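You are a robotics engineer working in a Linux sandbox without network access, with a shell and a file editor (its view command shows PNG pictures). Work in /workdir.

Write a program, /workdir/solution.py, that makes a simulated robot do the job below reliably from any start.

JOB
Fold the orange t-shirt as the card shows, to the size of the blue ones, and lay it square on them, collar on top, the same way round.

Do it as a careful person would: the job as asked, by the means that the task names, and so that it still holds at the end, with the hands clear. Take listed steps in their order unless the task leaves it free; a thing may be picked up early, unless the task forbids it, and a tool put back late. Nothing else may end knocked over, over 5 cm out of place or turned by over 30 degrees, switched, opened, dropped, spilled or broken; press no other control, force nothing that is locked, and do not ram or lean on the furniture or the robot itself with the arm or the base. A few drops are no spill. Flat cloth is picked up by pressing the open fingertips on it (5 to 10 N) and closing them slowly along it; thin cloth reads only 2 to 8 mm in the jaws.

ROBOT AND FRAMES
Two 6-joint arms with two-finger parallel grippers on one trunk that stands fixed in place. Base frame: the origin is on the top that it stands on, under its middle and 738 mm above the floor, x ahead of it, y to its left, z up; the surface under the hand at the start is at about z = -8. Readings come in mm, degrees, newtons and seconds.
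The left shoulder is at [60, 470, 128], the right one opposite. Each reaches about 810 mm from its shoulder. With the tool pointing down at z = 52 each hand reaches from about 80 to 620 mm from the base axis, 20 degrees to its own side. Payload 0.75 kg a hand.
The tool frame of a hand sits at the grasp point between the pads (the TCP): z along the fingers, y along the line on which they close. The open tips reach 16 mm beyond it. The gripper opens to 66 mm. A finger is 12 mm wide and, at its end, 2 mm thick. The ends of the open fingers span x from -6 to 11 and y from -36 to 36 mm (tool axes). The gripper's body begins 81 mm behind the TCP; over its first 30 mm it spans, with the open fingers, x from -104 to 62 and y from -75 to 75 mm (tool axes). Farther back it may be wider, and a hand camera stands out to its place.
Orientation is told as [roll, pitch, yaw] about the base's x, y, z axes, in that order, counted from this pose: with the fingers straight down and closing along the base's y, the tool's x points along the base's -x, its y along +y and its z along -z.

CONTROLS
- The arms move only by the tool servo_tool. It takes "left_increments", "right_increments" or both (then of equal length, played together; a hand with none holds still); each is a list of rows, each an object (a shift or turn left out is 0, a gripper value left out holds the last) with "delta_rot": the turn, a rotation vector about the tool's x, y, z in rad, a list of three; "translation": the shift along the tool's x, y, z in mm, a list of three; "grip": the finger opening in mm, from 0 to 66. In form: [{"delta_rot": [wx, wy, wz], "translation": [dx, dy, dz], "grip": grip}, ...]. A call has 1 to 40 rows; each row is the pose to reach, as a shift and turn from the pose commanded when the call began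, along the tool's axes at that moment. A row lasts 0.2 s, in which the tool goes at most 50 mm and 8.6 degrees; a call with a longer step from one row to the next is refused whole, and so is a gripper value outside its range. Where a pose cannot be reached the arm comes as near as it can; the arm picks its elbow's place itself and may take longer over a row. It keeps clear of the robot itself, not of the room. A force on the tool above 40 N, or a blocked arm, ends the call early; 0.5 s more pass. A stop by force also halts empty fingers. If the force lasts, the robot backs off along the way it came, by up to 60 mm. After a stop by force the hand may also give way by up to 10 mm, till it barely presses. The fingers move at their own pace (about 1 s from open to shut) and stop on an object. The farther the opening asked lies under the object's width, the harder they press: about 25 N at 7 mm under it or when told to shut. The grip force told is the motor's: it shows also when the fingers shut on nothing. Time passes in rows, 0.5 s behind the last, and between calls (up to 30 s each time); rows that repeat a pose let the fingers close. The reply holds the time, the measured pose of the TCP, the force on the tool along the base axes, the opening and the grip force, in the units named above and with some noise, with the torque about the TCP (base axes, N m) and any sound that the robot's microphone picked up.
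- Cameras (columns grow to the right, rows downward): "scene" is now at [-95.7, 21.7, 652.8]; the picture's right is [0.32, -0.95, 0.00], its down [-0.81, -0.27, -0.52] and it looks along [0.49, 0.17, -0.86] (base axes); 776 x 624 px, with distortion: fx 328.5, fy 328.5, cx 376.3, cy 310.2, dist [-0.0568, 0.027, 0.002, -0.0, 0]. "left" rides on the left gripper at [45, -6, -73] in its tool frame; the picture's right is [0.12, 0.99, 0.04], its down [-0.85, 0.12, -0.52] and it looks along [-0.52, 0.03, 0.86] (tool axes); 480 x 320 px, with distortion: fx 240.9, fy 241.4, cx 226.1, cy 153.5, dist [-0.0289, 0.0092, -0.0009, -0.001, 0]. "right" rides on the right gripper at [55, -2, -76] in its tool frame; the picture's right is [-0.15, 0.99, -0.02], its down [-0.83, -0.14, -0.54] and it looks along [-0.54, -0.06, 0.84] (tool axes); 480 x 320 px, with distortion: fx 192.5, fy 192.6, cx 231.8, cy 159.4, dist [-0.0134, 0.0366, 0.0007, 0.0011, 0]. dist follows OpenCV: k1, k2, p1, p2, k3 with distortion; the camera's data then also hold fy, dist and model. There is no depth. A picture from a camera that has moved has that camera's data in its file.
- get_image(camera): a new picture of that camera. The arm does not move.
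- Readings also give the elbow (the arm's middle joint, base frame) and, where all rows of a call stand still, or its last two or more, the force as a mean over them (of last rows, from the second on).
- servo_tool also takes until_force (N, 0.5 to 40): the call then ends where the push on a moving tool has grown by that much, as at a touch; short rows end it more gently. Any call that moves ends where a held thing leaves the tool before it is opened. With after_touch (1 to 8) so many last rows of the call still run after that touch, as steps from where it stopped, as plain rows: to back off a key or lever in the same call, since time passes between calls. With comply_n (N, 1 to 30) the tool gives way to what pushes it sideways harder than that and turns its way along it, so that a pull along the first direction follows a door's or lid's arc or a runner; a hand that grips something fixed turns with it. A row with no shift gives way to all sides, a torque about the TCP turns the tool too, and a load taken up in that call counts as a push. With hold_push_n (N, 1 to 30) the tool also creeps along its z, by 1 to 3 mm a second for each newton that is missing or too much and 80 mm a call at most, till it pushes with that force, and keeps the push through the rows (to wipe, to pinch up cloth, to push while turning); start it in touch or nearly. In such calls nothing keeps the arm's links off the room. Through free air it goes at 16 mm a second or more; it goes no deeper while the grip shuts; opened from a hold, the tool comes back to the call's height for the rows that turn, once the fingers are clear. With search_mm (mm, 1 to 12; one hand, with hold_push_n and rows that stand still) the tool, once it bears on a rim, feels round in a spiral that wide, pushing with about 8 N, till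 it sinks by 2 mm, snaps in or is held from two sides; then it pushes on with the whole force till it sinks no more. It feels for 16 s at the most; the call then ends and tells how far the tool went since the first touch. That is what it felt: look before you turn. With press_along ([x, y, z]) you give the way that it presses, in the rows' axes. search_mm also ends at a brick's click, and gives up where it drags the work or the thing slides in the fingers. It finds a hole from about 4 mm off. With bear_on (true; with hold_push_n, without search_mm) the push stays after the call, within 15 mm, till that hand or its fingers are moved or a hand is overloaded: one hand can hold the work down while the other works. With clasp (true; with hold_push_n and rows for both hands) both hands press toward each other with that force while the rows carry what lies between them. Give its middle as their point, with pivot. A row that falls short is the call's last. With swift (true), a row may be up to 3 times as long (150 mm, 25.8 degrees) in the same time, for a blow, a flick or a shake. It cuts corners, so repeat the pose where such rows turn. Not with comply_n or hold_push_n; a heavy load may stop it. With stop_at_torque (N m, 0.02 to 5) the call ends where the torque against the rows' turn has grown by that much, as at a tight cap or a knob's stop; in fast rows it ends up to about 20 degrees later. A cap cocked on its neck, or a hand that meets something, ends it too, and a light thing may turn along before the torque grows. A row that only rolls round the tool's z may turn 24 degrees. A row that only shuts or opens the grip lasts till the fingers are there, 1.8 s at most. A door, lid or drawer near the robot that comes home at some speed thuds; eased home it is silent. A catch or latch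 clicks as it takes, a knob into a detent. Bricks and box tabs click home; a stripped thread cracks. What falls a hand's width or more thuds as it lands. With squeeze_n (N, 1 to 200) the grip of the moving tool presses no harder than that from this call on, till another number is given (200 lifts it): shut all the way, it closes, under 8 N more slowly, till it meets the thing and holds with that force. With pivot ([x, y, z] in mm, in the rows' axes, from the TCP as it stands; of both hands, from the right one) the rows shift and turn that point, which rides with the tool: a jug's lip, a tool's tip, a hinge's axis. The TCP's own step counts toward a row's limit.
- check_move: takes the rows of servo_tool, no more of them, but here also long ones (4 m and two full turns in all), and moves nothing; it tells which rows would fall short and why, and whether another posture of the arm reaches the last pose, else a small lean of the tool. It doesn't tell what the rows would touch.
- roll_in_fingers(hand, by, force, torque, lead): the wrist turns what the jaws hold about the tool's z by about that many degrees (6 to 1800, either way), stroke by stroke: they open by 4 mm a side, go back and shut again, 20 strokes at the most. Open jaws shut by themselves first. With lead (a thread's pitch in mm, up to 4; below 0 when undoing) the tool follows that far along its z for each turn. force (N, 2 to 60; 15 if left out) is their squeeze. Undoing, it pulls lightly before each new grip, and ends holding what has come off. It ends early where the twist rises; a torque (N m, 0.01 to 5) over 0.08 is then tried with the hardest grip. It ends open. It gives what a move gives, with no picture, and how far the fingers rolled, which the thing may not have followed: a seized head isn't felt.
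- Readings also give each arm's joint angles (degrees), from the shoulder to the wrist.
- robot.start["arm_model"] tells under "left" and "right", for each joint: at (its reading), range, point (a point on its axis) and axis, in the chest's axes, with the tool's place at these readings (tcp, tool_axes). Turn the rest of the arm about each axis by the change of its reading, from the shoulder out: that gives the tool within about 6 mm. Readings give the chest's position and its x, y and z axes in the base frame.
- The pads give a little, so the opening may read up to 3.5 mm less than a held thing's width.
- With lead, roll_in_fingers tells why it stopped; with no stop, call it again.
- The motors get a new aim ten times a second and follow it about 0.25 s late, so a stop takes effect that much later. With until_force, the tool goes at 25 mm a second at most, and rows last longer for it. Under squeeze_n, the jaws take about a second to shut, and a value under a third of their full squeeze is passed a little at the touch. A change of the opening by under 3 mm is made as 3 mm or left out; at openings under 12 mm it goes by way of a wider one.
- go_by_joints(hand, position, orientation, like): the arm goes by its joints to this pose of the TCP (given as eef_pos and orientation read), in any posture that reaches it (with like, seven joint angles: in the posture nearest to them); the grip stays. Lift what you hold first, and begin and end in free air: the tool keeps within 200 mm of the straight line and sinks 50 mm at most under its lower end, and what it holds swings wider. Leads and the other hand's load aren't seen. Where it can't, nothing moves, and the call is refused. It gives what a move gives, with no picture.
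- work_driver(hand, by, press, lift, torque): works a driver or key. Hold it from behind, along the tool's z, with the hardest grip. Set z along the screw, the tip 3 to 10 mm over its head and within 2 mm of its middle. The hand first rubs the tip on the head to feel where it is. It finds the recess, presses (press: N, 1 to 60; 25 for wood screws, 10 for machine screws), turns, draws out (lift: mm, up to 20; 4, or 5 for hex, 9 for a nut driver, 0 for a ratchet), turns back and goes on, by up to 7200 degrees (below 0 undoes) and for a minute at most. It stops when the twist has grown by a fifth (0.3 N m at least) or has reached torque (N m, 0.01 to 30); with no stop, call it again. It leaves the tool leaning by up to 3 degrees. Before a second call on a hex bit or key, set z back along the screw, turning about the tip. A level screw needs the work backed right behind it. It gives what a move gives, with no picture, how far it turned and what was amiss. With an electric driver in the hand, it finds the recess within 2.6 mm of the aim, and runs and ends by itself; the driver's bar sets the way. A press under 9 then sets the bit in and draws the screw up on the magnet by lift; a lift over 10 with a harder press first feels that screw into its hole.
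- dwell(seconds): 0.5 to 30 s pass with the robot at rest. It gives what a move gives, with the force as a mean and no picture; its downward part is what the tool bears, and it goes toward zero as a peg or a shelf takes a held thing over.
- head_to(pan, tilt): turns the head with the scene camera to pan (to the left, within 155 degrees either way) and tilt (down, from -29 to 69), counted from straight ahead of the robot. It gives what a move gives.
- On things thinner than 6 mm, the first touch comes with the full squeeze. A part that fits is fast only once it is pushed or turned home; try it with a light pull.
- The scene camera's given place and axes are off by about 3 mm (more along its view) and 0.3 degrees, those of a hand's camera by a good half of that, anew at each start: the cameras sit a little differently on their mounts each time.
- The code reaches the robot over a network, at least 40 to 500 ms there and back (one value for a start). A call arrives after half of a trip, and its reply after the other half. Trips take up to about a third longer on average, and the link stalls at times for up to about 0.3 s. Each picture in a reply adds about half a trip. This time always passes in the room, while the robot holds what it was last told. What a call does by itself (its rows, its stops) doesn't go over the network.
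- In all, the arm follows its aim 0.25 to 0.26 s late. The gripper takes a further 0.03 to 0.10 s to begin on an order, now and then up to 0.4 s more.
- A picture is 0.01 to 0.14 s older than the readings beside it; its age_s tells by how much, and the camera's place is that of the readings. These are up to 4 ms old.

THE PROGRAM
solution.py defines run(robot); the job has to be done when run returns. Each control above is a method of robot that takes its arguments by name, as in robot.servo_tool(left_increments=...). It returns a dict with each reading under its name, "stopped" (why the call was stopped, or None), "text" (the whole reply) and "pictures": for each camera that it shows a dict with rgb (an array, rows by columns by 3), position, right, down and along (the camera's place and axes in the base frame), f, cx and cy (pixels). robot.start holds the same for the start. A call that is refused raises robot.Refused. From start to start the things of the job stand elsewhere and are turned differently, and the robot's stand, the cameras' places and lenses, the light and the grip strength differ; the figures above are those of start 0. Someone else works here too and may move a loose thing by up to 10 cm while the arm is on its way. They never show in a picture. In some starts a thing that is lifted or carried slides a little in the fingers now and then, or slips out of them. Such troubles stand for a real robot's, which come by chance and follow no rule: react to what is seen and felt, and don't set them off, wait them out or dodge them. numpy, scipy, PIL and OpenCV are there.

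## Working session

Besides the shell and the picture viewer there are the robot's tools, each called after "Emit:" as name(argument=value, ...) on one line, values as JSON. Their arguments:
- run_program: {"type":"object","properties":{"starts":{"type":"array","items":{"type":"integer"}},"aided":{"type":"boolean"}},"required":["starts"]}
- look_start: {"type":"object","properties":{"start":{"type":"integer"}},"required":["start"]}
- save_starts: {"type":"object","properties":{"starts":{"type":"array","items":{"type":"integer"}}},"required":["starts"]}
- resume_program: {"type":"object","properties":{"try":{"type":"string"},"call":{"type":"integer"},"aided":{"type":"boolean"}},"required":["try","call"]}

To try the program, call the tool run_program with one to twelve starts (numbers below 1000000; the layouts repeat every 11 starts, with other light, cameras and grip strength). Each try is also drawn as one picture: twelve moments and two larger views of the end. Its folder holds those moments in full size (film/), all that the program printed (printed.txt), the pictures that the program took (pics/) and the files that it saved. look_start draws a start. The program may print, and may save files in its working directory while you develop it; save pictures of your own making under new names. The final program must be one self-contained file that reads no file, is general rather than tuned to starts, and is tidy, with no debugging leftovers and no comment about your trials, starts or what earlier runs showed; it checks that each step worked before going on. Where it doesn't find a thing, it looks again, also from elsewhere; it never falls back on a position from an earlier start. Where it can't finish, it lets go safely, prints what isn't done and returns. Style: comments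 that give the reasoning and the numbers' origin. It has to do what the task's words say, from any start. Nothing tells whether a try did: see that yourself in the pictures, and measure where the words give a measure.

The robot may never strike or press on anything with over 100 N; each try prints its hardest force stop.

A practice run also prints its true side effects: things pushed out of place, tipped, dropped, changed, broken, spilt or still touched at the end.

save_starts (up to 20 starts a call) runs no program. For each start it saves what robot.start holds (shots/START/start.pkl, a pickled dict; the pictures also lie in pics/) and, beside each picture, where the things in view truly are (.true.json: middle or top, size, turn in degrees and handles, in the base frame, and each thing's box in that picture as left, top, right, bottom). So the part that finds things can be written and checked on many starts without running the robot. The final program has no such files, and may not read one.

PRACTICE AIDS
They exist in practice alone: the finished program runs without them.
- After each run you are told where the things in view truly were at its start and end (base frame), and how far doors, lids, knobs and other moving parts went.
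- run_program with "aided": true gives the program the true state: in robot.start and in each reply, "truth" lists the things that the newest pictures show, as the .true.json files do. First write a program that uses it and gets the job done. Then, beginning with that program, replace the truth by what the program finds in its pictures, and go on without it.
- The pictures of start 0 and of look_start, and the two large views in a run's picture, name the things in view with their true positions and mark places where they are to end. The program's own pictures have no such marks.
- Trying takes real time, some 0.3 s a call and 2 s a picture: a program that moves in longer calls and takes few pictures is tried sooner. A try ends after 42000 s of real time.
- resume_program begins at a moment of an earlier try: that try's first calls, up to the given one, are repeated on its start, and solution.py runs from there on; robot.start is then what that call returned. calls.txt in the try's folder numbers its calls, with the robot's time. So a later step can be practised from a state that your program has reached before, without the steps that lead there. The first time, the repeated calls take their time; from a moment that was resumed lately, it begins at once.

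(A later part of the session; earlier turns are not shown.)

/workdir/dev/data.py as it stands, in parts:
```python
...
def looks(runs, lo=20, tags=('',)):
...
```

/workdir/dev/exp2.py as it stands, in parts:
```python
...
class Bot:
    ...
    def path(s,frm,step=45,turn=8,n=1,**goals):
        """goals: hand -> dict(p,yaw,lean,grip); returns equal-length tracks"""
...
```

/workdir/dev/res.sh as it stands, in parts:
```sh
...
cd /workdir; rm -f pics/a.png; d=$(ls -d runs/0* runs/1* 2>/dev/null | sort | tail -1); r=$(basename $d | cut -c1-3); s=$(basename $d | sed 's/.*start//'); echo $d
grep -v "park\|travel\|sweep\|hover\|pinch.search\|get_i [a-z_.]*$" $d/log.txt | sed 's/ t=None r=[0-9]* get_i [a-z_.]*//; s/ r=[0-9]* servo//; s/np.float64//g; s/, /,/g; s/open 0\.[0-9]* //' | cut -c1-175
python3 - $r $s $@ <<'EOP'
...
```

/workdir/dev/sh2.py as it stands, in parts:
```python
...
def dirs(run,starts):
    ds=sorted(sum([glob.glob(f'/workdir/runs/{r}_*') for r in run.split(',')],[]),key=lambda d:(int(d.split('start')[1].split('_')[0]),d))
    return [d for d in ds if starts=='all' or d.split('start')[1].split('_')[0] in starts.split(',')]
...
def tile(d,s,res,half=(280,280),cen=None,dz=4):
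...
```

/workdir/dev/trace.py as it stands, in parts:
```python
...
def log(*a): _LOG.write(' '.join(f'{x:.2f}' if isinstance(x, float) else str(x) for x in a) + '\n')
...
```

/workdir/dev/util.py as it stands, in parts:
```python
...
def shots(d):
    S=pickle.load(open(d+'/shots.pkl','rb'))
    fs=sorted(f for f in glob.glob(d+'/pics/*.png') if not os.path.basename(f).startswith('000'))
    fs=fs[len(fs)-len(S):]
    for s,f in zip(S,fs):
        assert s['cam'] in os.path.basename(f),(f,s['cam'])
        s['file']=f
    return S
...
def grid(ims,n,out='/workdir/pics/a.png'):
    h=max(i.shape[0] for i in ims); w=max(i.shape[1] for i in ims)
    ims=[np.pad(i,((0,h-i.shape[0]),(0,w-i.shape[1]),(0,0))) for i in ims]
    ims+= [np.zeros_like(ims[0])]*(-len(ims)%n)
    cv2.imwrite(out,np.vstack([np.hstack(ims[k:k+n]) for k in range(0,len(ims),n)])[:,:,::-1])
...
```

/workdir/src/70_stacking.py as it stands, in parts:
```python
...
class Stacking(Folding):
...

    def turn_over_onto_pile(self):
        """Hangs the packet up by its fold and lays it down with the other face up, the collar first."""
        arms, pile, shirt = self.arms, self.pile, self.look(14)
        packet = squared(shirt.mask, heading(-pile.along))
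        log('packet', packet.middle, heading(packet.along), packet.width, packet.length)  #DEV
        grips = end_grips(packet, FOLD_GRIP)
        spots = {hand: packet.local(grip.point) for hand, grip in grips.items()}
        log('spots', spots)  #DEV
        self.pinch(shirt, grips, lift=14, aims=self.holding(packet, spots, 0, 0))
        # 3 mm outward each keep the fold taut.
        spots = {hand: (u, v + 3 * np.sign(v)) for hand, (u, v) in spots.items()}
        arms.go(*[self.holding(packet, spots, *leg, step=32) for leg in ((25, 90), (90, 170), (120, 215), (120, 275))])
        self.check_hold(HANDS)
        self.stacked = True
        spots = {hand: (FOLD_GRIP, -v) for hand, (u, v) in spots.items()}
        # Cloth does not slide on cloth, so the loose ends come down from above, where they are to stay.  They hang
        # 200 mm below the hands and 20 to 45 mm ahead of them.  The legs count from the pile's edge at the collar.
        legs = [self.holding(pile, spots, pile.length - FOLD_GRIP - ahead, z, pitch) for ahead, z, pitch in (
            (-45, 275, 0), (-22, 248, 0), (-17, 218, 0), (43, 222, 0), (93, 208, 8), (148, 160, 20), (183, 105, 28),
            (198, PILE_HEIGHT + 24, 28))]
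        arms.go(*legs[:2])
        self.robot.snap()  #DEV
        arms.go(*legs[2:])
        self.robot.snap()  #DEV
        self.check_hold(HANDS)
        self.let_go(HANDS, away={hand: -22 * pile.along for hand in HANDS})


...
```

Emit:
run_program(starts=[0,1,2,3,4,5,6,7,8,9,10,11], aided=true)

```text
start 0: the program ran to its end; ended at 335 s after 188 calls; force stops 3, the hardest at 52 N; side effects: cp pile was pushed out of place; picture: runs/039_start0/film.png
truly, at the start (base frame, mm): orange t-shirt middle [190.0, 219.0, 20.0], its own corners (two of the hem, then the upper outer ends) [[198.0, 168.0, -7.0], [168.0, 226.0, -7.0], [128.0, 282.0, -7.0], [256.0, 182.0, -7.0]], the middle of its top edge [175.0, 274.0, 13.0], 20% lying open; folded blue t-shirt middle [224.0, -185.0, 21.0]; folded blue t-shirt middle [230.0, -190.0, 1.0]; clothes peg box middle [790.0, -413.0, 42.0], turned -90.0 degrees
truly, at the end (base frame, mm): orange t-shirt middle [308.0, 17.0, 2.0], its own corners (two of the hem, then the upper outer ends) [[85.0, 29.0, 8.0], [102.0, 37.0, 13.0], [429.0, -28.0, 7.0], [415.0, -79.0, -2.0]], the middle of its top edge [503.0, -6.0, -7.0], 46% lying open; folded blue t-shirt middle [318.0, -374.0, 20.0]; folded blue t-shirt middle [323.0, -375.0, 1.0]

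start 1: the program ran to its end; ended at 170 s after 85 calls; force stops 0; side effects: cp pile was pushed out of place; picture: runs/039_start1/film.png
truly, at the start (base frame, mm): orange t-shirt middle [172.0, 118.0, 26.0], its own corners (two of the hem, then the upper outer ends) [[178.0, 66.0, -1.0], [150.0, 126.0, -2.0], [113.0, 183.0, -2.0], [237.0, 78.0, -2.0]], the middle of its top edge [159.0, 173.0, 19.0], 20% lying open; folded blue t-shirt middle [262.0, -213.0, 27.0]; folded blue t-shirt middle [269.0, -219.0, 7.0]; clothes peg box middle [763.0, -483.0, 47.0], turned -94.0 degrees
truly, at the end (base frame, mm): orange t-shirt middle [301.0, -15.0, 4.0], its own corners (two of the hem, then the upper outer ends) [[65.0, -133.0, 12.0], [102.0, 65.0, 31.0], [427.0, 107.0, 2.0], [387.0, -146.0, -2.0]], the middle of its top edge [504.0, 1.0, -1.0], 70% lying open; folded blue t-shirt middle [320.0, -376.0, 26.0]; folded blue t-shirt middle [325.0, -378.0, 6.0]

start 2: the program ran to its end; ended at 260 s after 141 calls; force stops 0; side effects: cp pile was pushed out of place; picture: runs/039_start2/film.png
truly, at the start (base frame, mm): orange t-shirt middle [322.0, -84.0, 22.0], its own corners (two of the hem, then the upper outer ends) [[342.0, -37.0, -5.0], [336.0, -102.0, -6.0], [341.0, -170.0, -6.0], [286.0, -18.0, -6.0]], the middle of its top edge [306.0, -139.0, 15.0], 20% lying open; folded blue t-shirt middle [297.0, 303.0, 23.0]; folded blue t-shirt middle [289.0, 306.0, 3.0]
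truly, at the end (base frame, mm): orange t-shirt middle [279.0, 88.0, 9.0], its own corners (two of the hem, then the upper outer ends) [[329.0, 166.0, -5.0], [211.0, -29.0, -5.0], [303.0, -50.0, -6.0], [267.0, 278.0, 4.0]], the middle of its top edge [280.0, 169.0, 3.0], 35% lying open; folded blue t-shirt middle [303.0, 376.0, 21.0]; folded blue t-shirt middle [296.0, 378.0, 2.0]

start 3: the program ran to its end; ended at 264 s after 121 calls; force stops 0; side effects: cp pile was pushed out of place; picture: runs/039_start3/film.png
truly, at the start (base frame, mm): orange t-shirt middle [327.0, -115.0, 22.0], its own corners (two of the hem, then the upper outer ends) [[343.0, -65.0, -5.0], [344.0, -131.0, -6.0], [356.0, -198.0, -6.0], [284.0, -52.0, -6.0]], the middle of its top edge [318.0, -171.0, 15.0], 20% lying open; folded blue t-shirt middle [337.0, 285.0, 23.0]; folded blue t-shirt middle [329.0, 287.0, 3.0]
truly, at the end (base frame, mm): orange t-shirt middle [326.0, -3.0, 1.0], its own corners (two of the hem, then the upper outer ends) [[114.0, -84.0, 2.0], [105.0, 104.0, -5.0], [376.0, 130.0, -6.0], [458.0, -13.0, 6.0]], the middle of its top edge [516.0, 3.0, -5.0], 70% lying open; folded blue t-shirt middle [308.0, 370.0, 21.0]; folded blue t-shirt middle [303.0, 372.0, 2.0]

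start 4: the program ran to its end; ended at 176 s after 101 calls; force stops 0; side effects: cp pile was pushed out of place; picture: runs/039_start4/film.png
truly, at the start (base frame, mm): orange t-shirt middle [270.0, 207.0, 26.0], its own corners (two of the hem, then the upper outer ends) [[267.0, 156.0, -1.0], [251.0, 219.0, -2.0], [224.0, 282.0, -2.0], [327.0, 157.0, -2.0]], the middle of its top edge [267.0, 264.0, 19.0], 20% lying open; clothes peg box middle [752.0, -453.0, 47.0], turned -96.0 degrees; folded blue t-shirt middle [133.0, -166.0, 27.0]; folded blue t-shirt middle [140.0, -170.0, 7.0]
truly, at the end (base frame, mm): orange t-shirt middle [293.0, -15.0, 5.0], its own corners (two of the hem, then the upper outer ends) [[69.0, -126.0, 17.0], [73.0, 55.0, 17.0], [418.0, -11.0, 25.0], [380.0, -176.0, -2.0]], the middle of its top edge [488.0, 22.0, -1.0], 66% lying open; folded blue t-shirt middle [315.0, -376.0, 25.0]; folded blue t-shirt middle [319.0, -377.0, 7.0]

start 5: the program ran to its end; ended at 286 s after 168 calls; force stops 2, the hardest at 56 N; side effects: none; picture: runs/039_start5/film.png
truly, at the start (base frame, mm): orange t-shirt middle [314.0, -116.0, 19.0], its own corners (two of the hem, then the upper outer ends) [[317.0, -65.0, -8.0], [334.0, -128.0, -9.0], [362.0, -190.0, -8.0], [257.0, -67.0, -8.0]], the middle of its top edge [318.0, -173.0, 12.0], 21% lying open; folded blue t-shirt middle [357.0, 276.0, 20.0]; folded blue t-shirt middle [356.0, 284.0, 0.0]
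truly, at the end (base frame, mm): orange t-shirt middle [385.0, 258.0, 38.0], its own corners (two of the hem, then the upper outer ends) [[307.0, 276.0, 31.0], [381.0, 326.0, 23.0], [403.0, 336.0, 29.0], [296.0, 235.0, 32.0]], the middle of its top edge [276.0, 348.0, 33.0], 28% lying open; folded blue t-shirt middle [351.0, 283.0, 16.0]; folded blue t-shirt middle [351.0, 288.0, -1.0]

start 6: the program ran to its end; ended at 298 s after 152 calls; force stops 0; side effects: none; picture: runs/039_start6/film.png
truly, at the start (base frame, mm): orange t-shirt middle [270.0, 3.0, 24.0], its own corners (two of the hem, then the upper outer ends) [[277.0, 54.0, -3.0], [289.0, -11.0, -4.0], [312.0, -75.0, -3.0], [217.0, 57.0, -3.0]], the middle of its top edge [270.0, -54.0, 17.0], 20% lying open; folded blue t-shirt middle [293.0, 385.0, 25.0]; folded blue t-shirt middle [287.0, 390.0, 5.0]
truly, at the end (base frame, mm): orange t-shirt middle [250.0, -45.0, 3.0], its own corners (two of the hem, then the upper outer ends) [[171.0, 229.0, -1.0], [362.0, 16.0, 1.0], [183.0, -243.0, 5.0], [420.0, 33.0, 2.0]], the middle of its top edge [295.0, -188.0, -3.0], 53% lying open; folded blue t-shirt middle [293.0, 385.0, 25.0]; folded blue t-shirt middle [287.0, 390.0, 5.0]

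start 7: the program ran to its end; ended at 507 s after 255 calls; force stops 0; side effects: none; picture: runs/039_start7/film.png
truly, at the start (base frame, mm): orange t-shirt middle [252.0, 54.0, 23.0], its own corners (two of the hem, then the upper outer ends) [[249.0, 2.0, -5.0], [232.0, 66.0, -5.0], [205.0, 128.0, -5.0], [309.0, 4.0, -5.0]], the middle of its top edge [248.0, 111.0, 16.0], 20% lying open; folding card middle [693.0, -21.0, 127.0], turned -84.0 degrees; folded blue t-shirt middle [310.0, -434.0, 24.0]; folded blue t-shirt middle [318.0, -436.0, 4.0]
truly, at the end (base frame, mm): orange t-shirt middle [307.0, -408.0, 41.0], its own corners (two of the hem, then the upper outer ends) [[311.0, -296.0, -4.0], [375.0, -481.0, 26.0], [385.0, -427.0, 38.0], [318.0, -305.0, 34.0]], the middle of its top edge [428.0, -338.0, 24.0], 33% lying open; folded blue t-shirt middle [319.0, -406.0, 21.0]; folded blue t-shirt middle [329.0, -409.0, 3.0]; flower pot middle [636.0, 605.0, 40.0], turned -32.0 degrees

start 8: the program ran to its end; ended at 191 s after 103 calls; force stops 0; side effects: cp pile was pushed out of place; picture: runs/039_start8/film.png
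truly, at the start (base frame, mm): orange t-shirt middle [264.0, 207.0, 28.0], its own corners (two of the hem, then the upper outer ends) [[238.0, 163.0, 0.0], [252.0, 227.0, 0.0], [256.0, 295.0, 0.0], [292.0, 137.0, 0.0]], the middle of its top edge [286.0, 260.0, 21.0], 20% lying open; clothes peg box middle [742.0, -438.0, 49.0], turned -97.0 degrees; folded blue t-shirt middle [187.0, -200.0, 29.0]; folded blue t-shirt middle [191.0, -207.0, 9.0]; folding card middle [674.0, 180.0, 132.0], turned -88.0 degrees
truly, at the end (base frame, mm): orange t-shirt middle [264.0, -26.0, 7.0], its own corners (two of the hem, then the upper outer ends) [[86.0, -155.0, 21.0], [61.0, 1.0, 16.0], [374.0, -17.0, 15.0], [342.0, -169.0, 1.0]], the middle of its top edge [453.0, 19.0, 1.0], 64% lying open; folded blue t-shirt middle [314.0, -379.0, 27.0]; folded blue t-shirt middle [316.0, -380.0, 8.0]

start 9: the program ran to its end; ended at 248 s after 117 calls; force stops 3, the hardest at 49 N; side effects: cp pile was pushed out of place; picture: runs/039_start9/film.png
truly, at the start (base frame, mm): orange t-shirt middle [308.0, -261.0, 26.0], its own corners (two of the hem, then the upper outer ends) [[343.0, -224.0, -2.0], [316.0, -283.0, -2.0], [296.0, -349.0, -2.0], [296.0, -186.0, -2.0]], the middle of its top edge [274.0, -307.0, 19.0], 20% lying open; folded blue t-shirt middle [266.0, 215.0, 27.0]; folded blue t-shirt middle [258.0, 213.0, 7.0]
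truly, at the end (base frame, mm): orange t-shirt middle [294.0, 4.0, 6.0], its own corners (two of the hem, then the upper outer ends) [[76.0, -17.0, 26.0], [83.0, 32.0, 24.0], [387.0, 104.0, 15.0], [384.0, -84.0, 24.0]], the middle of its top edge [492.0, 25.0, -1.0], 49% lying open; folded blue t-shirt middle [313.0, 375.0, 25.0]; folded blue t-shirt middle [305.0, 378.0, 6.0]

start 10: the program ran to its end; ended at 279 s after 155 calls; force stops 1, the hardest at 40 N; side effects: none; picture: runs/039_start10/film.png
truly, at the start (base frame, mm): orange t-shirt middle [298.0, -19.0, 26.0], its own corners (two of the hem, then the upper outer ends) [[311.0, 31.0, -1.0], [315.0, -34.0, -2.0], [330.0, -101.0, -2.0], [252.0, 41.0, -2.0]], the middle of its top edge [291.0, -75.0, 19.0], 20% lying open; folded blue t-shirt middle [422.0, 362.0, 27.0]; folded blue t-shirt middle [413.0, 362.0, 7.0]
truly, at the end (base frame, mm): orange t-shirt middle [457.0, 361.0, 43.0], its own corners (two of the hem, then the upper outer ends) [[495.0, 294.0, 14.0], [407.0, 404.0, 38.0], [334.0, 387.0, 39.0], [430.0, 359.0, 29.0]], the middle of its top edge [343.0, 272.0, 23.0], 32% lying open; folded blue t-shirt middle [439.0, 355.0, 23.0]; folded blue t-shirt middle [431.0, 356.0, 6.0]

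start 11: the program ran to its end; ended at 273 s after 144 calls; force stops 0; side effects: cp pile was pushed out of place; picture: runs/039_start11/film.png
truly, at the start (base frame, mm): orange t-shirt middle [190.0, 219.0, 20.0], its own corners (two of the hem, then the upper outer ends) [[198.0, 168.0, -7.0], [168.0, 226.0, -7.0], [128.0, 282.0, -7.0], [256.0, 182.0, -7.0]], the middle of its top edge [175.0, 274.0, 13.0], 20% lying open; folded blue t-shirt middle [224.0, -185.0, 21.0]; folded blue t-shirt middle [230.0, -190.0, 1.0]; clothes peg box middle [790.0, -413.0, 42.0], turned -90.0 degrees; folding card middle [648.0, 192.0, 124.0], turned -81.0 degrees
truly, at the end (base frame, mm): orange t-shirt middle [281.0, -13.0, 3.0], its own corners (two of the hem, then the upper outer ends) [[121.0, -54.0, 8.0], [116.0, 48.0, 0.0], [416.0, 109.0, 6.0], [320.0, -100.0, -4.0]], the middle of its top edge [457.0, -79.0, -7.0], 62% lying open; folded blue t-shirt middle [320.0, -371.0, 20.0]; folded blue t-shirt middle [325.0, -373.0, 1.0]
```

```bash
cd /workdir; cat > dev/ov.sh <<'EOF'
#!/bin/sh
# ov.sh RUN starts... : overview of logs
r=$1; shift
for s in $@; do echo "== $s"; grep -h "^TROUBLE\|^GAP\|^STEP\|^pattern\|^spread\|^stretch\|^fold\|^edge\|^size\|^slide\|^push\|^drag\|^pile\|^packet\|^GAVE\|^CAP\|^laid\|^RETRY" /workdir/runs/${r}_start$s/log.txt | sed -E 's/([0-9])\.[0-9]+/\1/g; s/ +/ /g; s/\[ /[/g; s/\. / /g; s/\.\]/]/g' | cut -c1-120 | tr '\n' ';' | sed 's/;pattern/\npat/g; s/;fold/\nfold/; s/;slide/\nslide/; s/ up False//g'; echo; done
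EOF
sh dev/ov.sh 039 0 1 2 3 4 5 6 7 8 9 10 11
```

```text
== 0
pile [221 -186 ] 3 179 214;pile [221 -186 ] 3 179 214;drag right [98 -199 ] -3;pile [315 -377] 3 168 217
pat 33358 17 -25 hem 202 sh 141;STEP heap
pat 48335 20 -160 hem 216 sh 78;stretch 480 471;STEP diagonal
pat 97858 66 -45 hem 198 sh 1;TROUBLE lay_anew the left hand holds nothing;GAP -8 118;STEP failed
pat 96570 64 -45 hem 201 sh 2;TROUBLE lay_anew the left hand holds nothing;GAP -4 110;GAP -4 110;STEP failed
pat 94876 58 -50 hem 196 sh 8;stretch 480 472;STEP diagonal
pat 105640 64 -40 hem 189 sh 0;GAP 9 62;TROUBLE lay_anew the left hand holds nothing;GAP 4 146;STEP failed
pat 106751 66 -40 hem 183 sh 9;stretch 275 258;STEP shoulders
pat 107554 52 -170 hem 71 sh 13 up True;stretch 275 258;STEP shoulders
pat 104837 51 -170 hem 10 sh 80 up True;stretch 298 284;STEP hem
pat 139618 85 5 hem 16 sh 0;spread [76 7] 1 w 308 l 427 sl 195 miss 7;stretch 298 282;STEP hem
pat 137289 75 0 hem 4 sh 0;spread [104 8] -1 w 316 l 425 sl 195 miss 0
fold 93 51;edge [86 105] -0;fold 71 58;size [302 22] -2 w 167 l 419 beyond 15 fill 0;TROUBLE fold_hem_up stopped in row 5 (left hand): the force on the tool passed its limit at 49 N (the readings are from ;TROUBLE fold_hem_up stopped in row 5 (left hand): the force on the tool passed its limit at 52 N (the readings are from ;TROUBLE fold_hem_up stopped in row 6 (left hand): the force on the tool passed its limit at 50 N (the readings are from ;GAVE UP stopped in row 6 (left hand): the force on the tool passed its limit at 50 N (the readings are from after the st;
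== 1
pile [259 -216] 1 177 211;pile [258 -216] 1 177 212;drag right [61 -168] -1;pile [316 -380] 0 166 213
pat 31236 15 -35 hem 210 sh 145;STEP heap
pat 41334 27 -80 hem 188 sh 166;stretch 480 468;STEP diagonal
pat 102177 65 40 hem 192 sh 7;stretch 275 267;STEP shoulders
pat 108688 67 175 hem 4 sh 51 up True;stretch 298 284;STEP hem
pat 133872 82 0 hem 28 sh 1;spread [88 5] -0 w 303 l 422 sl 188 miss 13
fold 65 43;edge [67 86] 1;TROUBLE fold_right_side the cloth is out of reach there;edge [67 86] 1;TROUBLE fold_right_side the cloth is out of reach there;edge [67 86] 1;TROUBLE fold_right_side the cloth is out of reach there;GAVE UP the cloth is out of reach there;
== 2
pile [309 307] -161 178 213;pile [308 307] -161 178 213;drag left [11 77] -18;pile [317 380] -179 169 212
pat 31215 14 -85 hem 279 sh 141;STEP heap
pat 56959 23 -110 hem 154 sh 182;stretch 480 472;STEP diagonal
pat 88661 29 -40 hem 202 sh 17;stretch 275 260;STEP shoulders
pat 109318 43 -165 hem 87 sh 7;stretch 275 259;STEP shoulders
pat 124642 73 -175 hem 11 sh 17;stretch 298 282;STEP hem
pat 134955 87 0 hem 20 sh 2 up True;stretch 275 259;STEP shoulders
pat 114208 40 180 hem 17 sh 44;stretch 298 286;STEP hem
pat 128179 83 -5 hem 19 sh 8 up True;stretch 275 249;STEP shoulders
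pat 109209 50 180 hem 16 sh 57;stretch 298 282;STEP hem
pat 136714 82 0 hem 32 sh 8 up True;TROUBLE lay_anew the right hand holds nothing;STEP failed
pat 50962 20 90 hem 154 sh 119;CAP;
== 3
pile [343 298 ] -151 177 213;pile [343 298] -151 177 213;drag left [-23 86] -28;pile [315 384] -179 169 213
pat 31558 14 30 hem 303 sh 144;STEP heap
pat 40845 25 5 hem 261 sh 92;stretch 275 252;STEP shoulders
pat 58155 22 -160 hem 212 sh 94;stretch 480 471;STEP diagonal
pat 70406 27 -40 hem 174 sh 100;stretch 480 448;STEP diagonal
pat 59358 32 -90 hem 149 sh 147;stretch 440 409;STEP diagonal
pat 85967 37 -105 hem 51 sh 97;stretch 298 268;STEP hem
pat 105935 47 0 hem 52 sh 39;CAP;
== 4
pile [128 -164] 7 179 213;pile [128 -164] 7 179 213;drag right [191 -220] -7;pile [308 -378] 2 168 214
pat 33746 19 5 hem 286 sh 134;STEP heap
pat 46823 20 105 hem 112 sh 173;stretch 480 472;STEP diagonal
pat 94320 67 40 hem 214 sh 1;stretch 275 263;STEP shoulders
pat 104303 41 175 hem 104 sh 0 up True;stretch 275 261;STEP shoulders
pat 113453 58 170 hem 20 sh 53 up True;stretch 298 287;STEP hem
pat 142706 83 0 hem 8 sh 0;spread [78 2] 2 w 309 l 431 sl 204 miss 1
fold 125 54;edge [64 107] -2;TROUBLE fold_right_side the cloth is out of reach there;edge [64 107] -2;TROUBLE fold_right_side the cloth is out of reach there;edge [64 107] -2;TROUBLE fold_right_side the cloth is out of reach there;GAVE UP the cloth is out of reach there;
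== 5
pile [367 278] 137 179 216;pile [367 278] 137 179 216;drag left [-47 106] 42;pile [334 368] 179 176 207
pat 31952 12 -160 hem 253 sh 154;STEP heap
pat 46503 17 100 hem 137 sh 159;stretch 480 470;STEP diagonal
pat 80331 23 -120 hem 50 sh 153;stretch 298 277;STEP hem
pat 128073 83 0 hem 10 sh 17;spread [115 -11] 2 w 296 l 419 sl 164 miss 6;stretch 298 282;STEP hem
pat 134411 86 0 hem 4 sh 2;spread [119 -6] 0 w 305 l 420 sl 179 miss 0
fold 57 54;edge [110 94] 0;fold 77 68;size [318 1] -0 w 175 l 417 beyond 12 fill 0;TROUBLE fold_hem_up stopped in row 6 (left hand): the force on the tool passed its limit at 54 N (the readings are from ;TROUBLE fold_hem_up stopped in row 5 (left hand): the force on the tool passed its limit at 56 N (the readings are from ;size [403 7] 4 w 178 l 212 beyond 8 fill 0
slide [402 7] 4 178 212 -> [280 -190] 0;pile [334 369 ] 179 176 207;drag left [-9 -309 ] 0;pile [327 67] 179 169 208;packet [290 -179] -0 173 217;pile [336 67] 178 174 255;push right 270 [-7 87] -> [340 237] 136;pile [353 216] 135 175 245;push left 270 [-46 87] -> [371 279] 135;pile [369 272] 141 174 244;
== 6
pile [298 392] -176 179 212;pile [298 392] -176 179 212
pat 30564 12 -70 hem 278 sh 144;STEP heap
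pat 47608 20 100 hem 147 sh 159;stretch 480 476;STEP diagonal
pat 97639 43 -35 hem 205 sh 11;stretch 275 255;STEP shoulders
pat 104666 47 -175 hem 23 sh 65;stretch 297 279;STEP hem
pat 120604 64 5 hem 50 sh 9 up True;stretch 275 254;STEP shoulders
pat 99938 55 180 hem 18 sh 81;stretch 298 283;STEP hem
pat 126416 82 -5 hem 40 sh 10 up True;stretch 275 248;STEP shoulders
pat 100190 51 180 hem 30 sh 55;stretch 298 291;STEP hem
pat 122396 60 0 hem 43 sh 4 up True;stretch 275 252;STEP shoulders
pat 105763 57 -175 hem 16 sh 51;stretch 480 472;STEP diagonal
pat 79796 24 -40 hem 184 sh 54;CAP;
== 7
pile [311 -432] 28 178 210;pile [311 -432] 28 178 210
pat 32154 16 -40 hem 203 sh 143;STEP heap
pat 44653 31 -85 hem 198 sh 170;stretch 480 472;STEP diagonal
pat 104263 58 40 hem 192 sh 1;stretch 275 256;STEP shoulders
pat 105169 41 175 hem 17 sh 68 up True;TROUBLE lay_anew the left hand holds nothing;STEP failed
pat 104391 48 175 hem 26 sh 70 up True;stretch 298 283;STEP hem
pat 130121 81 10 hem 50 sh 10;spread [92 8] 7 w 307 l 397 sl 197 miss 22;stretch 298 281;STEP hem
pat 119845 53 5 hem 58 sh 4;stretch 275 260;STEP shoulders
pat 112982 49 180 hem 10 sh 41 up True;stretch 298 283;STEP hem
pat 127691 76 0 hem 30 sh 10;spread [87 10] 0 w 302 l 405 sl 188 miss 16
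fold 80 41;edge [74 100] 3;fold 83 52;size [271 17] 1 w 171 l 392 beyond 18 fill 0;size [358 29] -0 w 184 l 218 beyond 9 fill 0
slide [358 29] -0 184 218 -> [320 100] -90;slide [316 94] -84 193 222 -> [280 190] 180;pile [311 -432] 28 178 210;drag right [-26 372] -28;pile [278 -64] 0 176 214;packet [273 187] -177 185 231;pile [276 -57] -2 207 235;push left 270 [26 103] -> [239 -299] 27;pile [245 -253] 43 210 245;push right 270 [32 105] -> [320 -422] 32;pile [306 -372] 39 217 243;push right 270 [45 108] -> [324 -419] 30;pile [307 -372] 38 217 244;push right 270 [71 108] -> [314 -437] 30;pile [310 -382] 36 216 243;push right 270 [71 108] -> [314 -432] 30;pile [309 -382] 35 216 242;push right 270 [71 108] -> [313 -432] 29;pile [309 -382] 35 216 242;push right 270 [71 108] -> [313 -432] 29;pile [309 -382] 34 216 242;push right 270 [71 108] -> [313 -432] 28;pile [310 -382] 34 216 242;push right 270 [71 108] -> [313 -432] 28;GAVE UP the pile does not get to where it is slid;
== 8
pile [184 -195] -13 178 214;pile [184 -195] -13 178 213;drag right [135 -189] 13;pile [307 -377] 3 167 215
pat 34107 18 -15 hem 289 sh 137;STEP heap
pat 48908 21 -80 hem 190 sh 133;stretch 480 472;STEP diagonal
pat 93508 61 40 hem 204 sh 7;stretch 275 260;STEP shoulders
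pat 107880 52 170 hem 14 sh 62 up True;stretch 298 281;STEP hem
pat 130968 83 5 hem 25 sh 18;spread [81 1] 3 w 302 l 410 sl 196 miss 10
fold 116 49;edge [67 78] 7;fold 92 28;TROUBLE fold_right_side the left hand cannot get to [81 -98 46];edge [65 76] 7;fold 89 34;TROUBLE fold_right_side the left hand cannot get to [73 -99 50];edge [63 68] 8;fold 89 40;TROUBLE fold_right_side the left hand cannot get to [67 -108 54];GAVE UP the left hand cannot get to [67 -108 54];
== 9
pile [264 217] -124 180 211;pile [264 217] -123 180 211;drag left [55 167] -56;pile [312 374] 175 171 205
pat 31181 14 5 hem 302 sh 144;STEP heap
pat 39812 20 -135 hem 266 sh 94;stretch 480 452;STEP diagonal
pat 73594 36 -110 hem 43 sh 177;stretch 298 281;STEP hem
pat 121421 66 0 hem 18 sh 39;spread [102 -9] 2 w 301 l 408 sl 178 miss 31;stretch 298 284;STEP hem
pat 128182 86 5 hem 19 sh 14;spread [107 -11] 4 w 300 l 415 sl 189 miss 10
fold 60 55;edge [94 80] 4;fold 70 61;size [304 8] 2 w 179 l 415 beyond 14 fill 0;TROUBLE fold_hem_up stopped in row 8 (left hand): the force on the tool passed its limit at 40 N (the readings are from ;TROUBLE fold_hem_up stopped in row 6 (right hand): the force on the tool passed its limit at 49 N (the readings are from;TROUBLE fold_hem_up stopped in row 7 (right hand): the force on the tool passed its limit at 40 N (the readings are from;GAVE UP stopped in row 7 (right hand): the force on the tool passed its limit at 40 N (the readings are from after the s;
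== 10
pile [424 361] -139 178 210;pile [424 361] -139 178 210;drag left [-104 23] -40;pile [325 384] -177 170 210
pat 30574 14 -75 hem 279 sh 145;STEP heap
pat 49978 22 105 hem 146 sh 148;stretch 480 473;STEP diagonal
pat 85482 30 -120 hem 50 sh 157;TROUBLE lay_anew stopped in row 4 (right hand): the force on the tool passed its limit at 40 N (the readings are from af;STEP failed
pat 85128 33 -120 hem 47 sh 156;stretch 298 294;STEP hem
pat 139281 96 5 hem 17 sh 2;spread [119 -17] 6 w 309 l 409 sl 213 miss 2
fold 73 58;edge [106 58] 7;fold 121 35;size [303 -4] 6 w 168 l 398 beyond 32 fill 1;GAP 39 -3;GAP 32 4;size [398 6] 1 w 187 l 230 beyond 17 fill 0
slide [398 6] 1 186 230 -> [280 -190] 0;pile [325 384] -177 170 210;drag left [0 -324] -2;pile [328 66] 177 169 207;packet [290 -182] -3 186 233;pile [313 56] 179 194 274;push right 270 [51 97 ] -> [409 232] 179;pile [398 193 ] 170 197 275;push left 270 [5 99 ] -> [415 347] -141;pile [424 321] -153 184 273;push left 270 [8 92] -> [421 356] -141;pile [426 339] -149 184 272;
== 11
pile [217 -190] 2 177 212;pile [217 -190] 3 177 212;drag right [102 -194] -3;pile [312 -379] 3 166 213
pat 33071 17 20 hem 183 sh 142;STEP heap
pat 59757 24 -5 hem 227 sh 25;stretch 275 263;STEP shoulders
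pat 70913 28 165 hem 224 sh 2;stretch 275 263;STEP shoulders
pat 72547 25 120 hem 82 sh 158;stretch 271 237;STEP hem
pat 83804 32 -170 hem 95 sh 62;stretch 229 203;STEP hem
pat 91435 33 -5 hem 112 sh 46;TROUBLE lay_anew the left hand holds nothing;STEP failed
pat 88045 35 175 hem 70 sh 91;TROUBLE lay_anew the left hand holds nothing;STEP failed
pat 88362 35 180 hem 79 sh 59 up True;stretch 480 447;STEP diagonal
pat 66407 35 -35 hem 209 sh 34;TROUBLE lay_anew the right hand holds nothing;GAP 4 142;STEP failed
pat 68744 33 -130 hem 22 sh 165;stretch 298 284;STEP hem
pat 95570 44 0 hem 15 sh 61;CAP;
```

```bash
cd /workdir && cat dev/piles.py dev/seq.py dev/pick.py dev/looks.py; python3 dev/piles.py 039 5,7,10 1.3 6 turn_over,slide_packet
```

```text
import sys; sys.path.insert(0,'/workdir/dev')
from sh2 import *
# piles.py run starts res ncol [substr] : views centred on the top blue shirt
ims=[]; key=sys.argv[5] if len(sys.argv)>5 else 'see_pile'
for d in dirs(sys.argv[1],sys.argv[2]):
    ims+=[tile(d,{**s,'snap':False},float(sys.argv[3]),(160,160),s['B']['centre'],30) for s in shots(d) if s['cam']=='scene' and any(k in s['tag'] for k in key.split(','))]
grid(ims,int(sys.argv[4]))
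import sys; sys.path.insert(0,'/workdir/dev')
from sh2 import *
# seq.py run start:lo-hi,start:lo-hi res ncol half
run=sys.argv[1]; res=float(sys.argv[3]); ncol=int(sys.argv[4]); h=int(sys.argv[5]) if len(sys.argv)>5 else 200
ims=[]
for part in sys.argv[2].split(','):
    st,r=part.split(':'); lo,hi=map(int,r.split('-'))
    for d in dirs(run,st):
        ims+=[tile(d,s,res,(h,h)) for s in shots(d) if lo<=s['n']<=hi and (s['cam']=='scene' or len(sys.argv)>6)]
grid(ims,ncol)
import sys; sys.path.insert(0,'/workdir/dev')
from sh2 import *
# pick.py res ncol half dz run:start:n,n ...
res=float(sys.argv[1]); ncol=int(sys.argv[2]); h=int(sys.argv[3]); dz=float(sys.argv[4]); ims=[]
for part in sys.argv[5:]:
    run,st,ns=part.split(':'); ns=list(map(int,ns.split(',')))
    for d in dirs(run,st): ims+=[tile(d,s,res,(h,h),None,dz) for s in shots(d) if s['n'] in ns]
grid(ims,ncol)
import sys; sys.path.insert(0,'/workdir/dev')
from sh2 import *
run,starts=sys.argv[1:3]; res=float(sys.argv[3]) if len(sys.argv)>3 else 2.6; ncol=int(sys.argv[4]) if len(sys.argv)>4 else 8
snap=len(sys.argv)>5 and sys.argv[5]=='1'; lo=int(sys.argv[6]) if len(sys.argv)>6 else 20
ims=[]
for d in dirs(run,starts):
    S=shots(d); row=[tile(d,s,res,(280,300)) for s in S if s['cam']=='scene' and s['n']>lo and (s['tag']=='' or (snap and s.get('snap')))]
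    ims+=row
grid(ims,ncol)
```

View /workdir/pics/a.png

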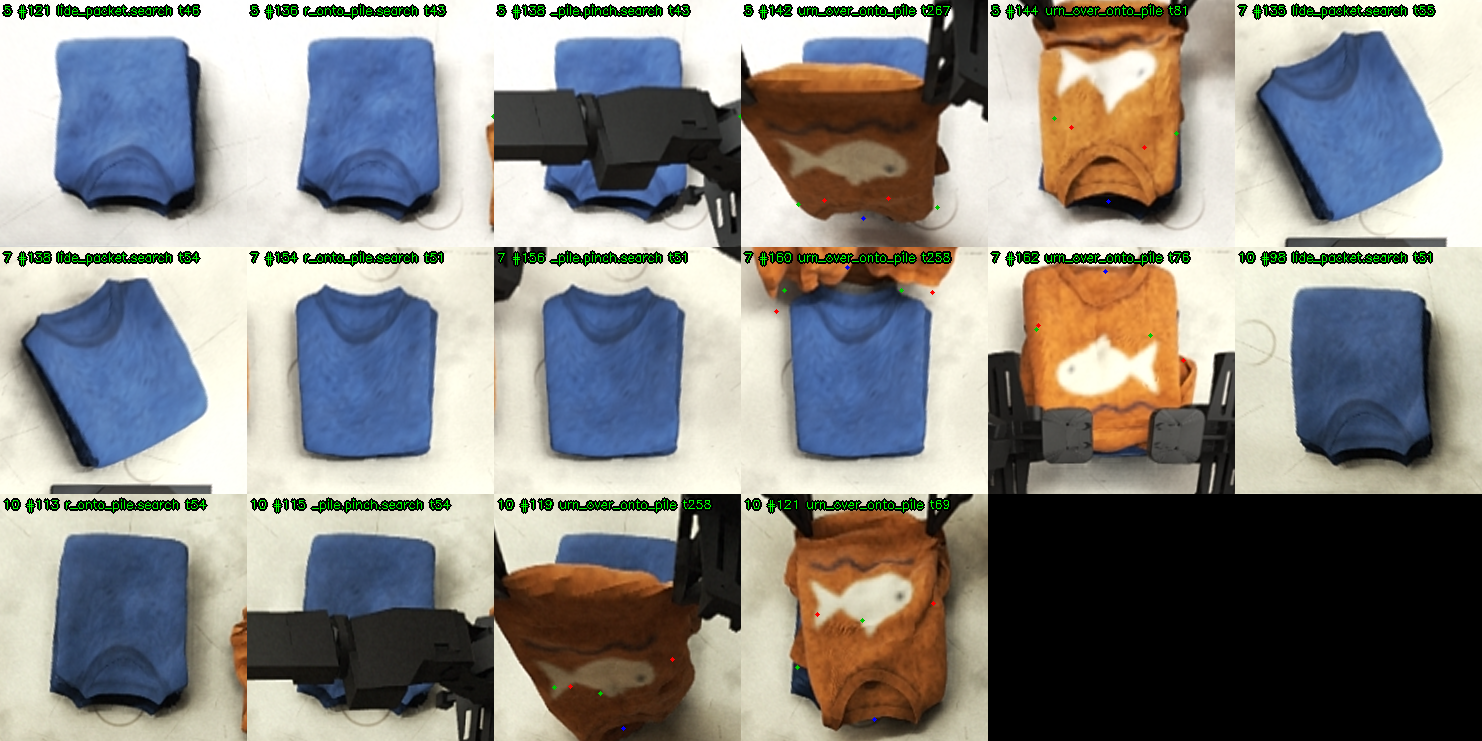

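```bash
cd /workdir && cat > dev/ba.py <<'EOF'
import sys; sys.path.insert(0,'/workdir/dev')
from sh2 import *
# ba.py run starts res : strip, packet, packet before turn-over, after turn-over, end
ims=[]; res=float(sys.argv[3])
for d in dirs(sys.argv[1],sys.argv[2]):
    S=[s for s in shots(d) if s['cam']=='scene']
    T=[i for i,s in enumerate(S) if 'turn_over' in s['tag']]
    if not T: continue
    P=[s for s in S if 'slide_packet' in s['tag']]
    for s,dz in ((P[0] if P else S[T[0]],14),(S[T[0]],14),(S[min(T[-1]+1,len(S)-1)],54),(S[-1],54)):
        im=tile(d,{**s,'snap':False},res,(160,150),s['T']['centre'],dz)
        if dz>20:
            c=s['T']['centre']; f=lambda q:(int((c[1]+150-q[1])/res),int((c[0]+160-q[0])/res))
            cv2.polylines(im,[np.array([f(q) for q in s['B']['corners']],np.int32)],True,(0,0,255),1)
            cv2.polylines(im,[np.array([f(q) for q in s['T']['corners']],np.int32)],True,(255,0,0),1)
        ims.append(im)
grid(ims,int(sys.argv[4]) if len(sys.argv)>4 else 4)
EOF
python3 dev/ba.py 039 5,7,10 0.9
```

```text
(no output)
```

View /workdir/pics/a.png

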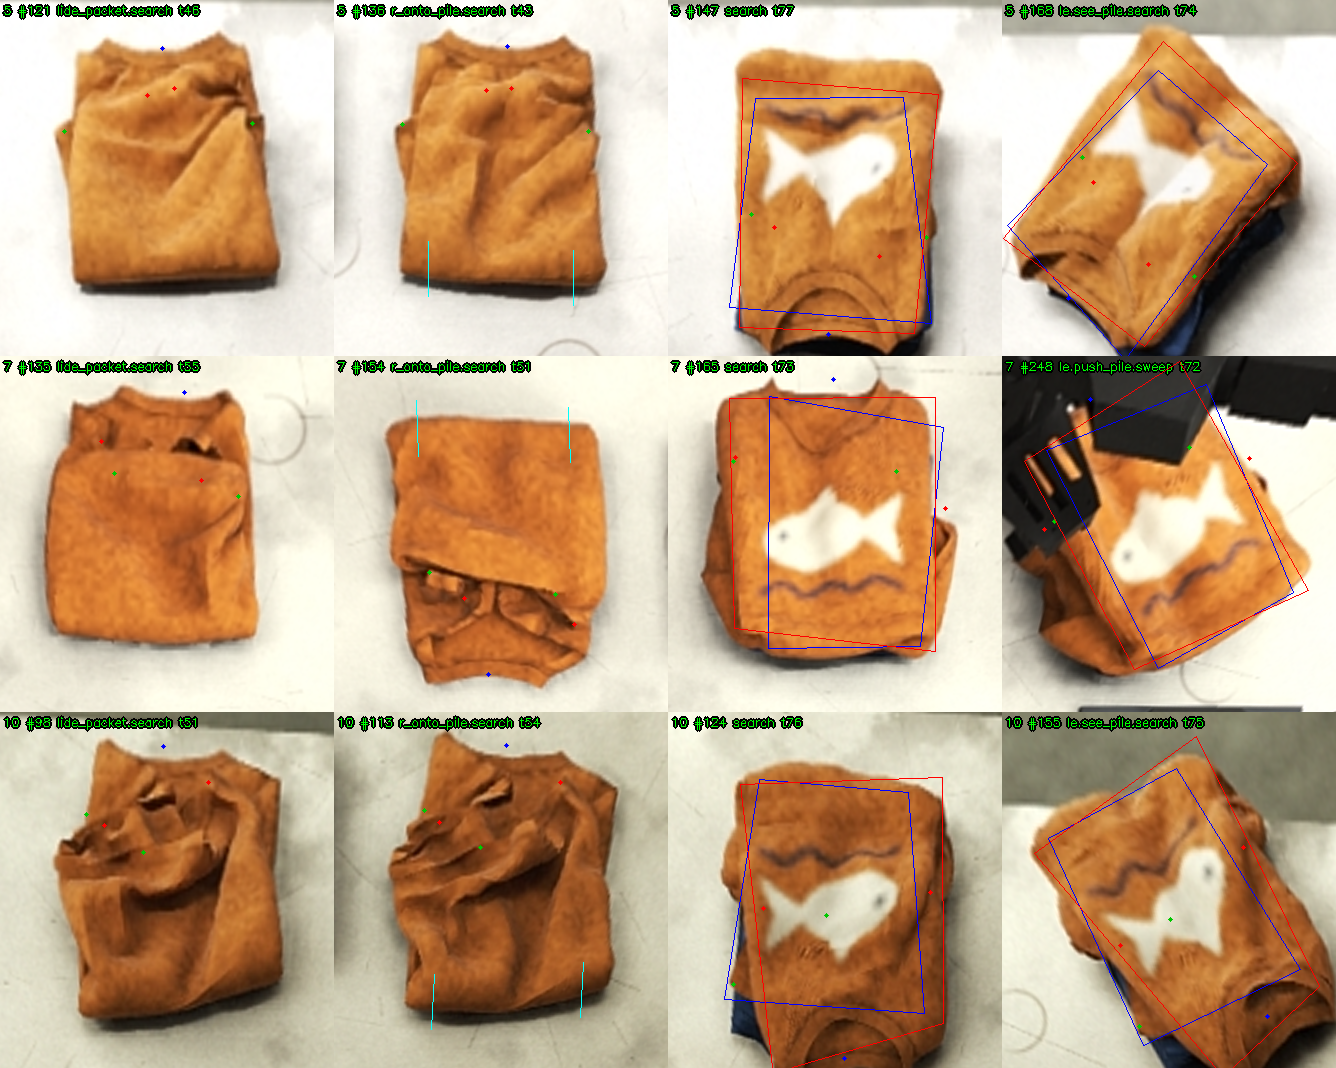

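```bash
cd /workdir && grep "turn_over\|^spots\|^packet\|^147 " runs/039_start5/log.txt | sed 's/np.float64//g; s/ t=None r=[0-9]* get_i//; s/turn_over_onto_pile//; s/, /,/g' | cut -c1-230; echo; cat runs/037_start6/log.txt | sed 's/np.float64//g; s/ t=None r=[0-9]* get_i//; s/, /,/g' | cut -c1-230
```

```text
136 .search [[359,-189,6],[358,-166,2],[327,-91,-2],[321,-258,1],[397,-185,-8]] open 0.26 top 33.0 B [[319,69,17],[316,75,-1]]
packet [ 290.  -179.9] -0.49 173.03 217.32
spots {'left': ((40.07903616114339),(65.19303499145612)),'right': ((33.21515493949269),(-65.74010518584818))}
137 t=239.7 r=1991 servo .pinch.hover | l [ 195.1 -113.3 30. -90.1 4.5 -25.4 49.7] g0 F[ 1 -2 4] | r [ 188.9 -245. 33.1 89.9 5. 25.7 51. ] g0 F[1 1 5]
138 .pinch.search [[359,-189,6],[358,-166,2],[327,-91,-2],[321,-258,1],[397,-185,-8]] open 0.26 top 33.0 B [[319,69,17],[316,75,-1]]
139 t=243.0 r=2079 servo .pinch | l [ 217. -120.1 1.8 -91.3 4.6 -26.9 6.5] g20 F[-1 -4 8] | r [ 211.1 -246.3 -1.5 89.4 4.8 25.5 6.2] g18 F[ 1 3 -2]
140 t=245.8 r=2145 servo  | l [ 339.1 -116.9 236.5 -91. 5.4 -37.9 6.2] g18 F[ 0 -1 -6] | r [ 329.5 -248.2 257.8 89.8 -0.8 25.5 6. ] g18 F[-8 -2 -7]
141 t=248.4 r=2195 servo  | l [200.2 137.9 237. -91. -0.7 -25.6 6.2] g18 F[ 0 -4 4] | r [199.1 2.4 234.3 89.2 0.4 25.6 6. ] g18 F[0 3 4]
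142  [[221,38,64],[218,121,72],[213,155,94],[209,-26,96],[195,71,27]] open 0.09 top 257.0 B [[319,70,17],[316,75,-1]]
143 t=251.3 r=2269 servo  | l [414. 135.2 49.5 -84.4 -27.4 -25.6 6. ] g18 F[-11 5 1] | r [414.3 -0.7 43.8 82.4 -26.5 26.4 6. ] g17 F[-18 -14 0]
144  [[287,27,29],[313,122,24],[325,143,30],[305,-15,31],[217,74,33]] open 0.28 top 71.0 B [[319,70,16],[316,75,-1]]
145 t=253.2 r=2297 servo .let_go | l [441.4 135.2 112.5 -83.6 -28. -25.1 30.2] g0 F[-1 0 -5] | r [442. -3.8 99.3 81.1 -21. 33.2 29.9] g0 F[10 7 -4]
147 search [[287,28,30],[313,122,24],[325,143,30],[304,-15,31],[217,74,33]] open 0.3 top 67.0 B [[319,70,17],[316,75,-1]]

133 body.see_pile.search [[291,-34,16],[269,45,9],[218,68,5],[204,38,14],[293,10,-3]] open 0.25 top 44.0 B None
pile [429.1  12.1] 177.45 177.31 211.05
134 body.search [[291,-34,16],[269,45,9],[218,68,5],[204,38,14],[293,10,-3]] open 0.25 top 44.0 B None
135 t=226.1 r=5 servo body.pinch.hover | l [ 89.8 68.7 36.7 -88.9 5.5 -25.2 51.5] g0 F[ 0 -2 3] | r [102.2 -71.8 40.2 90.7 4.4 25.6 50.9] g0 F[1 2 4]
136 body.pinch.search [[291,-34,16],[269,45,9],[218,68,5],[204,38,14],[293,10,-3]] open 0.25 top 44.0 B [[416,21,4],[424,8,23]]
137 t=229.2 r=48 servo body.pinch | l [111.2 65.6 1.1 -89.9 5. -25.5 5.2] g24 F[-1 -1 -2] | r [123.5 -66.8 7.2 90.9 4.5 26.4 6.6] g16 F[0 3 3]
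138 t=232.3 r=93 servo body | l [283.3 90. 232.3 -92.2 -1.7 -25.1 5.1] g20 F[-7 6 -5] | r [276.7 -55.5 232.5 87.3 0.7 24.9 6.1] g18 F[-6 -9 -6]
139 body [[335,-69,48],[323,73,57],[306,80,99],[309,34,107],[304,13,32]] open 0.1 top 254.0 B [[424,8,23],[416,21,4]]
140 body
141 body
142 t=234.5 r=125 servo body | l [398.8 84.6 196. -90.4 -9. -24.7 5.1] g19 F[-12 8 -5] | r [391.1 -58. 192.8 85.3 -6.7 25.3 6. ] g18 F[-12 -10 -6]
143 body [[316,-61,18],[342,90,39],[360,81,65],[374,29,62],[298,17,16]] open 0.14 top 217.0 B [[424,8,23],[416,21,4]]
144 body
145 t=237.3 r=169 servo body | l [503.2 78.5 50.4 -86.1 -19. -32.9 5. ] g19 F[ 3 -3 2] | r [495.5 -61.1 49.4 80.7 -20. 32.7 5.7] g19 F[-20 -11 1]
146 body [[319,-74,23],[351,91,45],[376,79,53],[387,34,44],[304,9,34]] open 0.27 top 72.0 B [[425,8,21],[416,20,4]]
147 t=239.1 r=190 servo body.let_go | l [529.3 79.4 113.2 -85.3 -12.1 -38.5 30. ] g0 F[ 20 -10 1] | r [521.2 -63.8 114.2 80.2 -11.6 39.9 29.7] g0 F[25 13 2]
148 t=242.5 r=193 servo let_go.park.travel | l [301.4 438.9 227.8 -0.4 -0.6 -0.2 50. ] g0 F[ 8 -2 4] | r [ 301.3 -438. 223.8 0.3 -0.4 0.2 48.7] g0 F[9 1 4]
149 body.search [[318,-73,21],[350,92,45],[375,80,53],[385,34,44],[303,9,33]] open 0.29 top 72.0 B [[424,8,22],[416,20,4]]
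[424.0,10.0,45.0] [[314.0,-90.0,33.0],[510.0,-82.0,41.0],[520.0,89.0,60.0],[309.0,87.0,29.0]]
[[331.0,-77.0,11.0],[531.0,-62.0,23.0],[540.0,74.0,16.0],[346.0,101.0,32.0]]
```

```bash
cd /workdir && cat > dev/looks.py <<'EOF'
import sys; sys.path.insert(0,'/workdir/dev')
from sh2 import *
# looks.py run starts res ncol : the looks between the spreading steps
run,starts=sys.argv[1:3]; res=float(sys.argv[3]); ncol=int(sys.argv[4]); lo=int(sys.argv[5]) if len(sys.argv)>5 else 2
ims=[]
for d in dirs(run,starts):
    S=shots(d); n=min([s['n'] for s in S if 'fold' in s['tag']]+[9999])
    ims+=[tile(d,{**s,'tag':''},res,(290,290)) for s in S if s['cam']=='scene' and s['tag']=='search' and s['n']<n][lo:]
grid(ims,ncol)
EOF
python3 dev/looks.py 039 0,1,2,4,6,7,8 3.2 8
```

```text
Traceback (most recent call last):
  File "/workdir/dev/looks.py", line 9, in <module>
    grid(ims,ncol)
    ~~~~^^^^^^^^^^
  File "/workdir/dev/util.py", line 19, in grid
    h=max(i.shape[0] for i in ims); w=max(i.shape[1] for i in ims)
ValueError: max() iterable argument is empty
```

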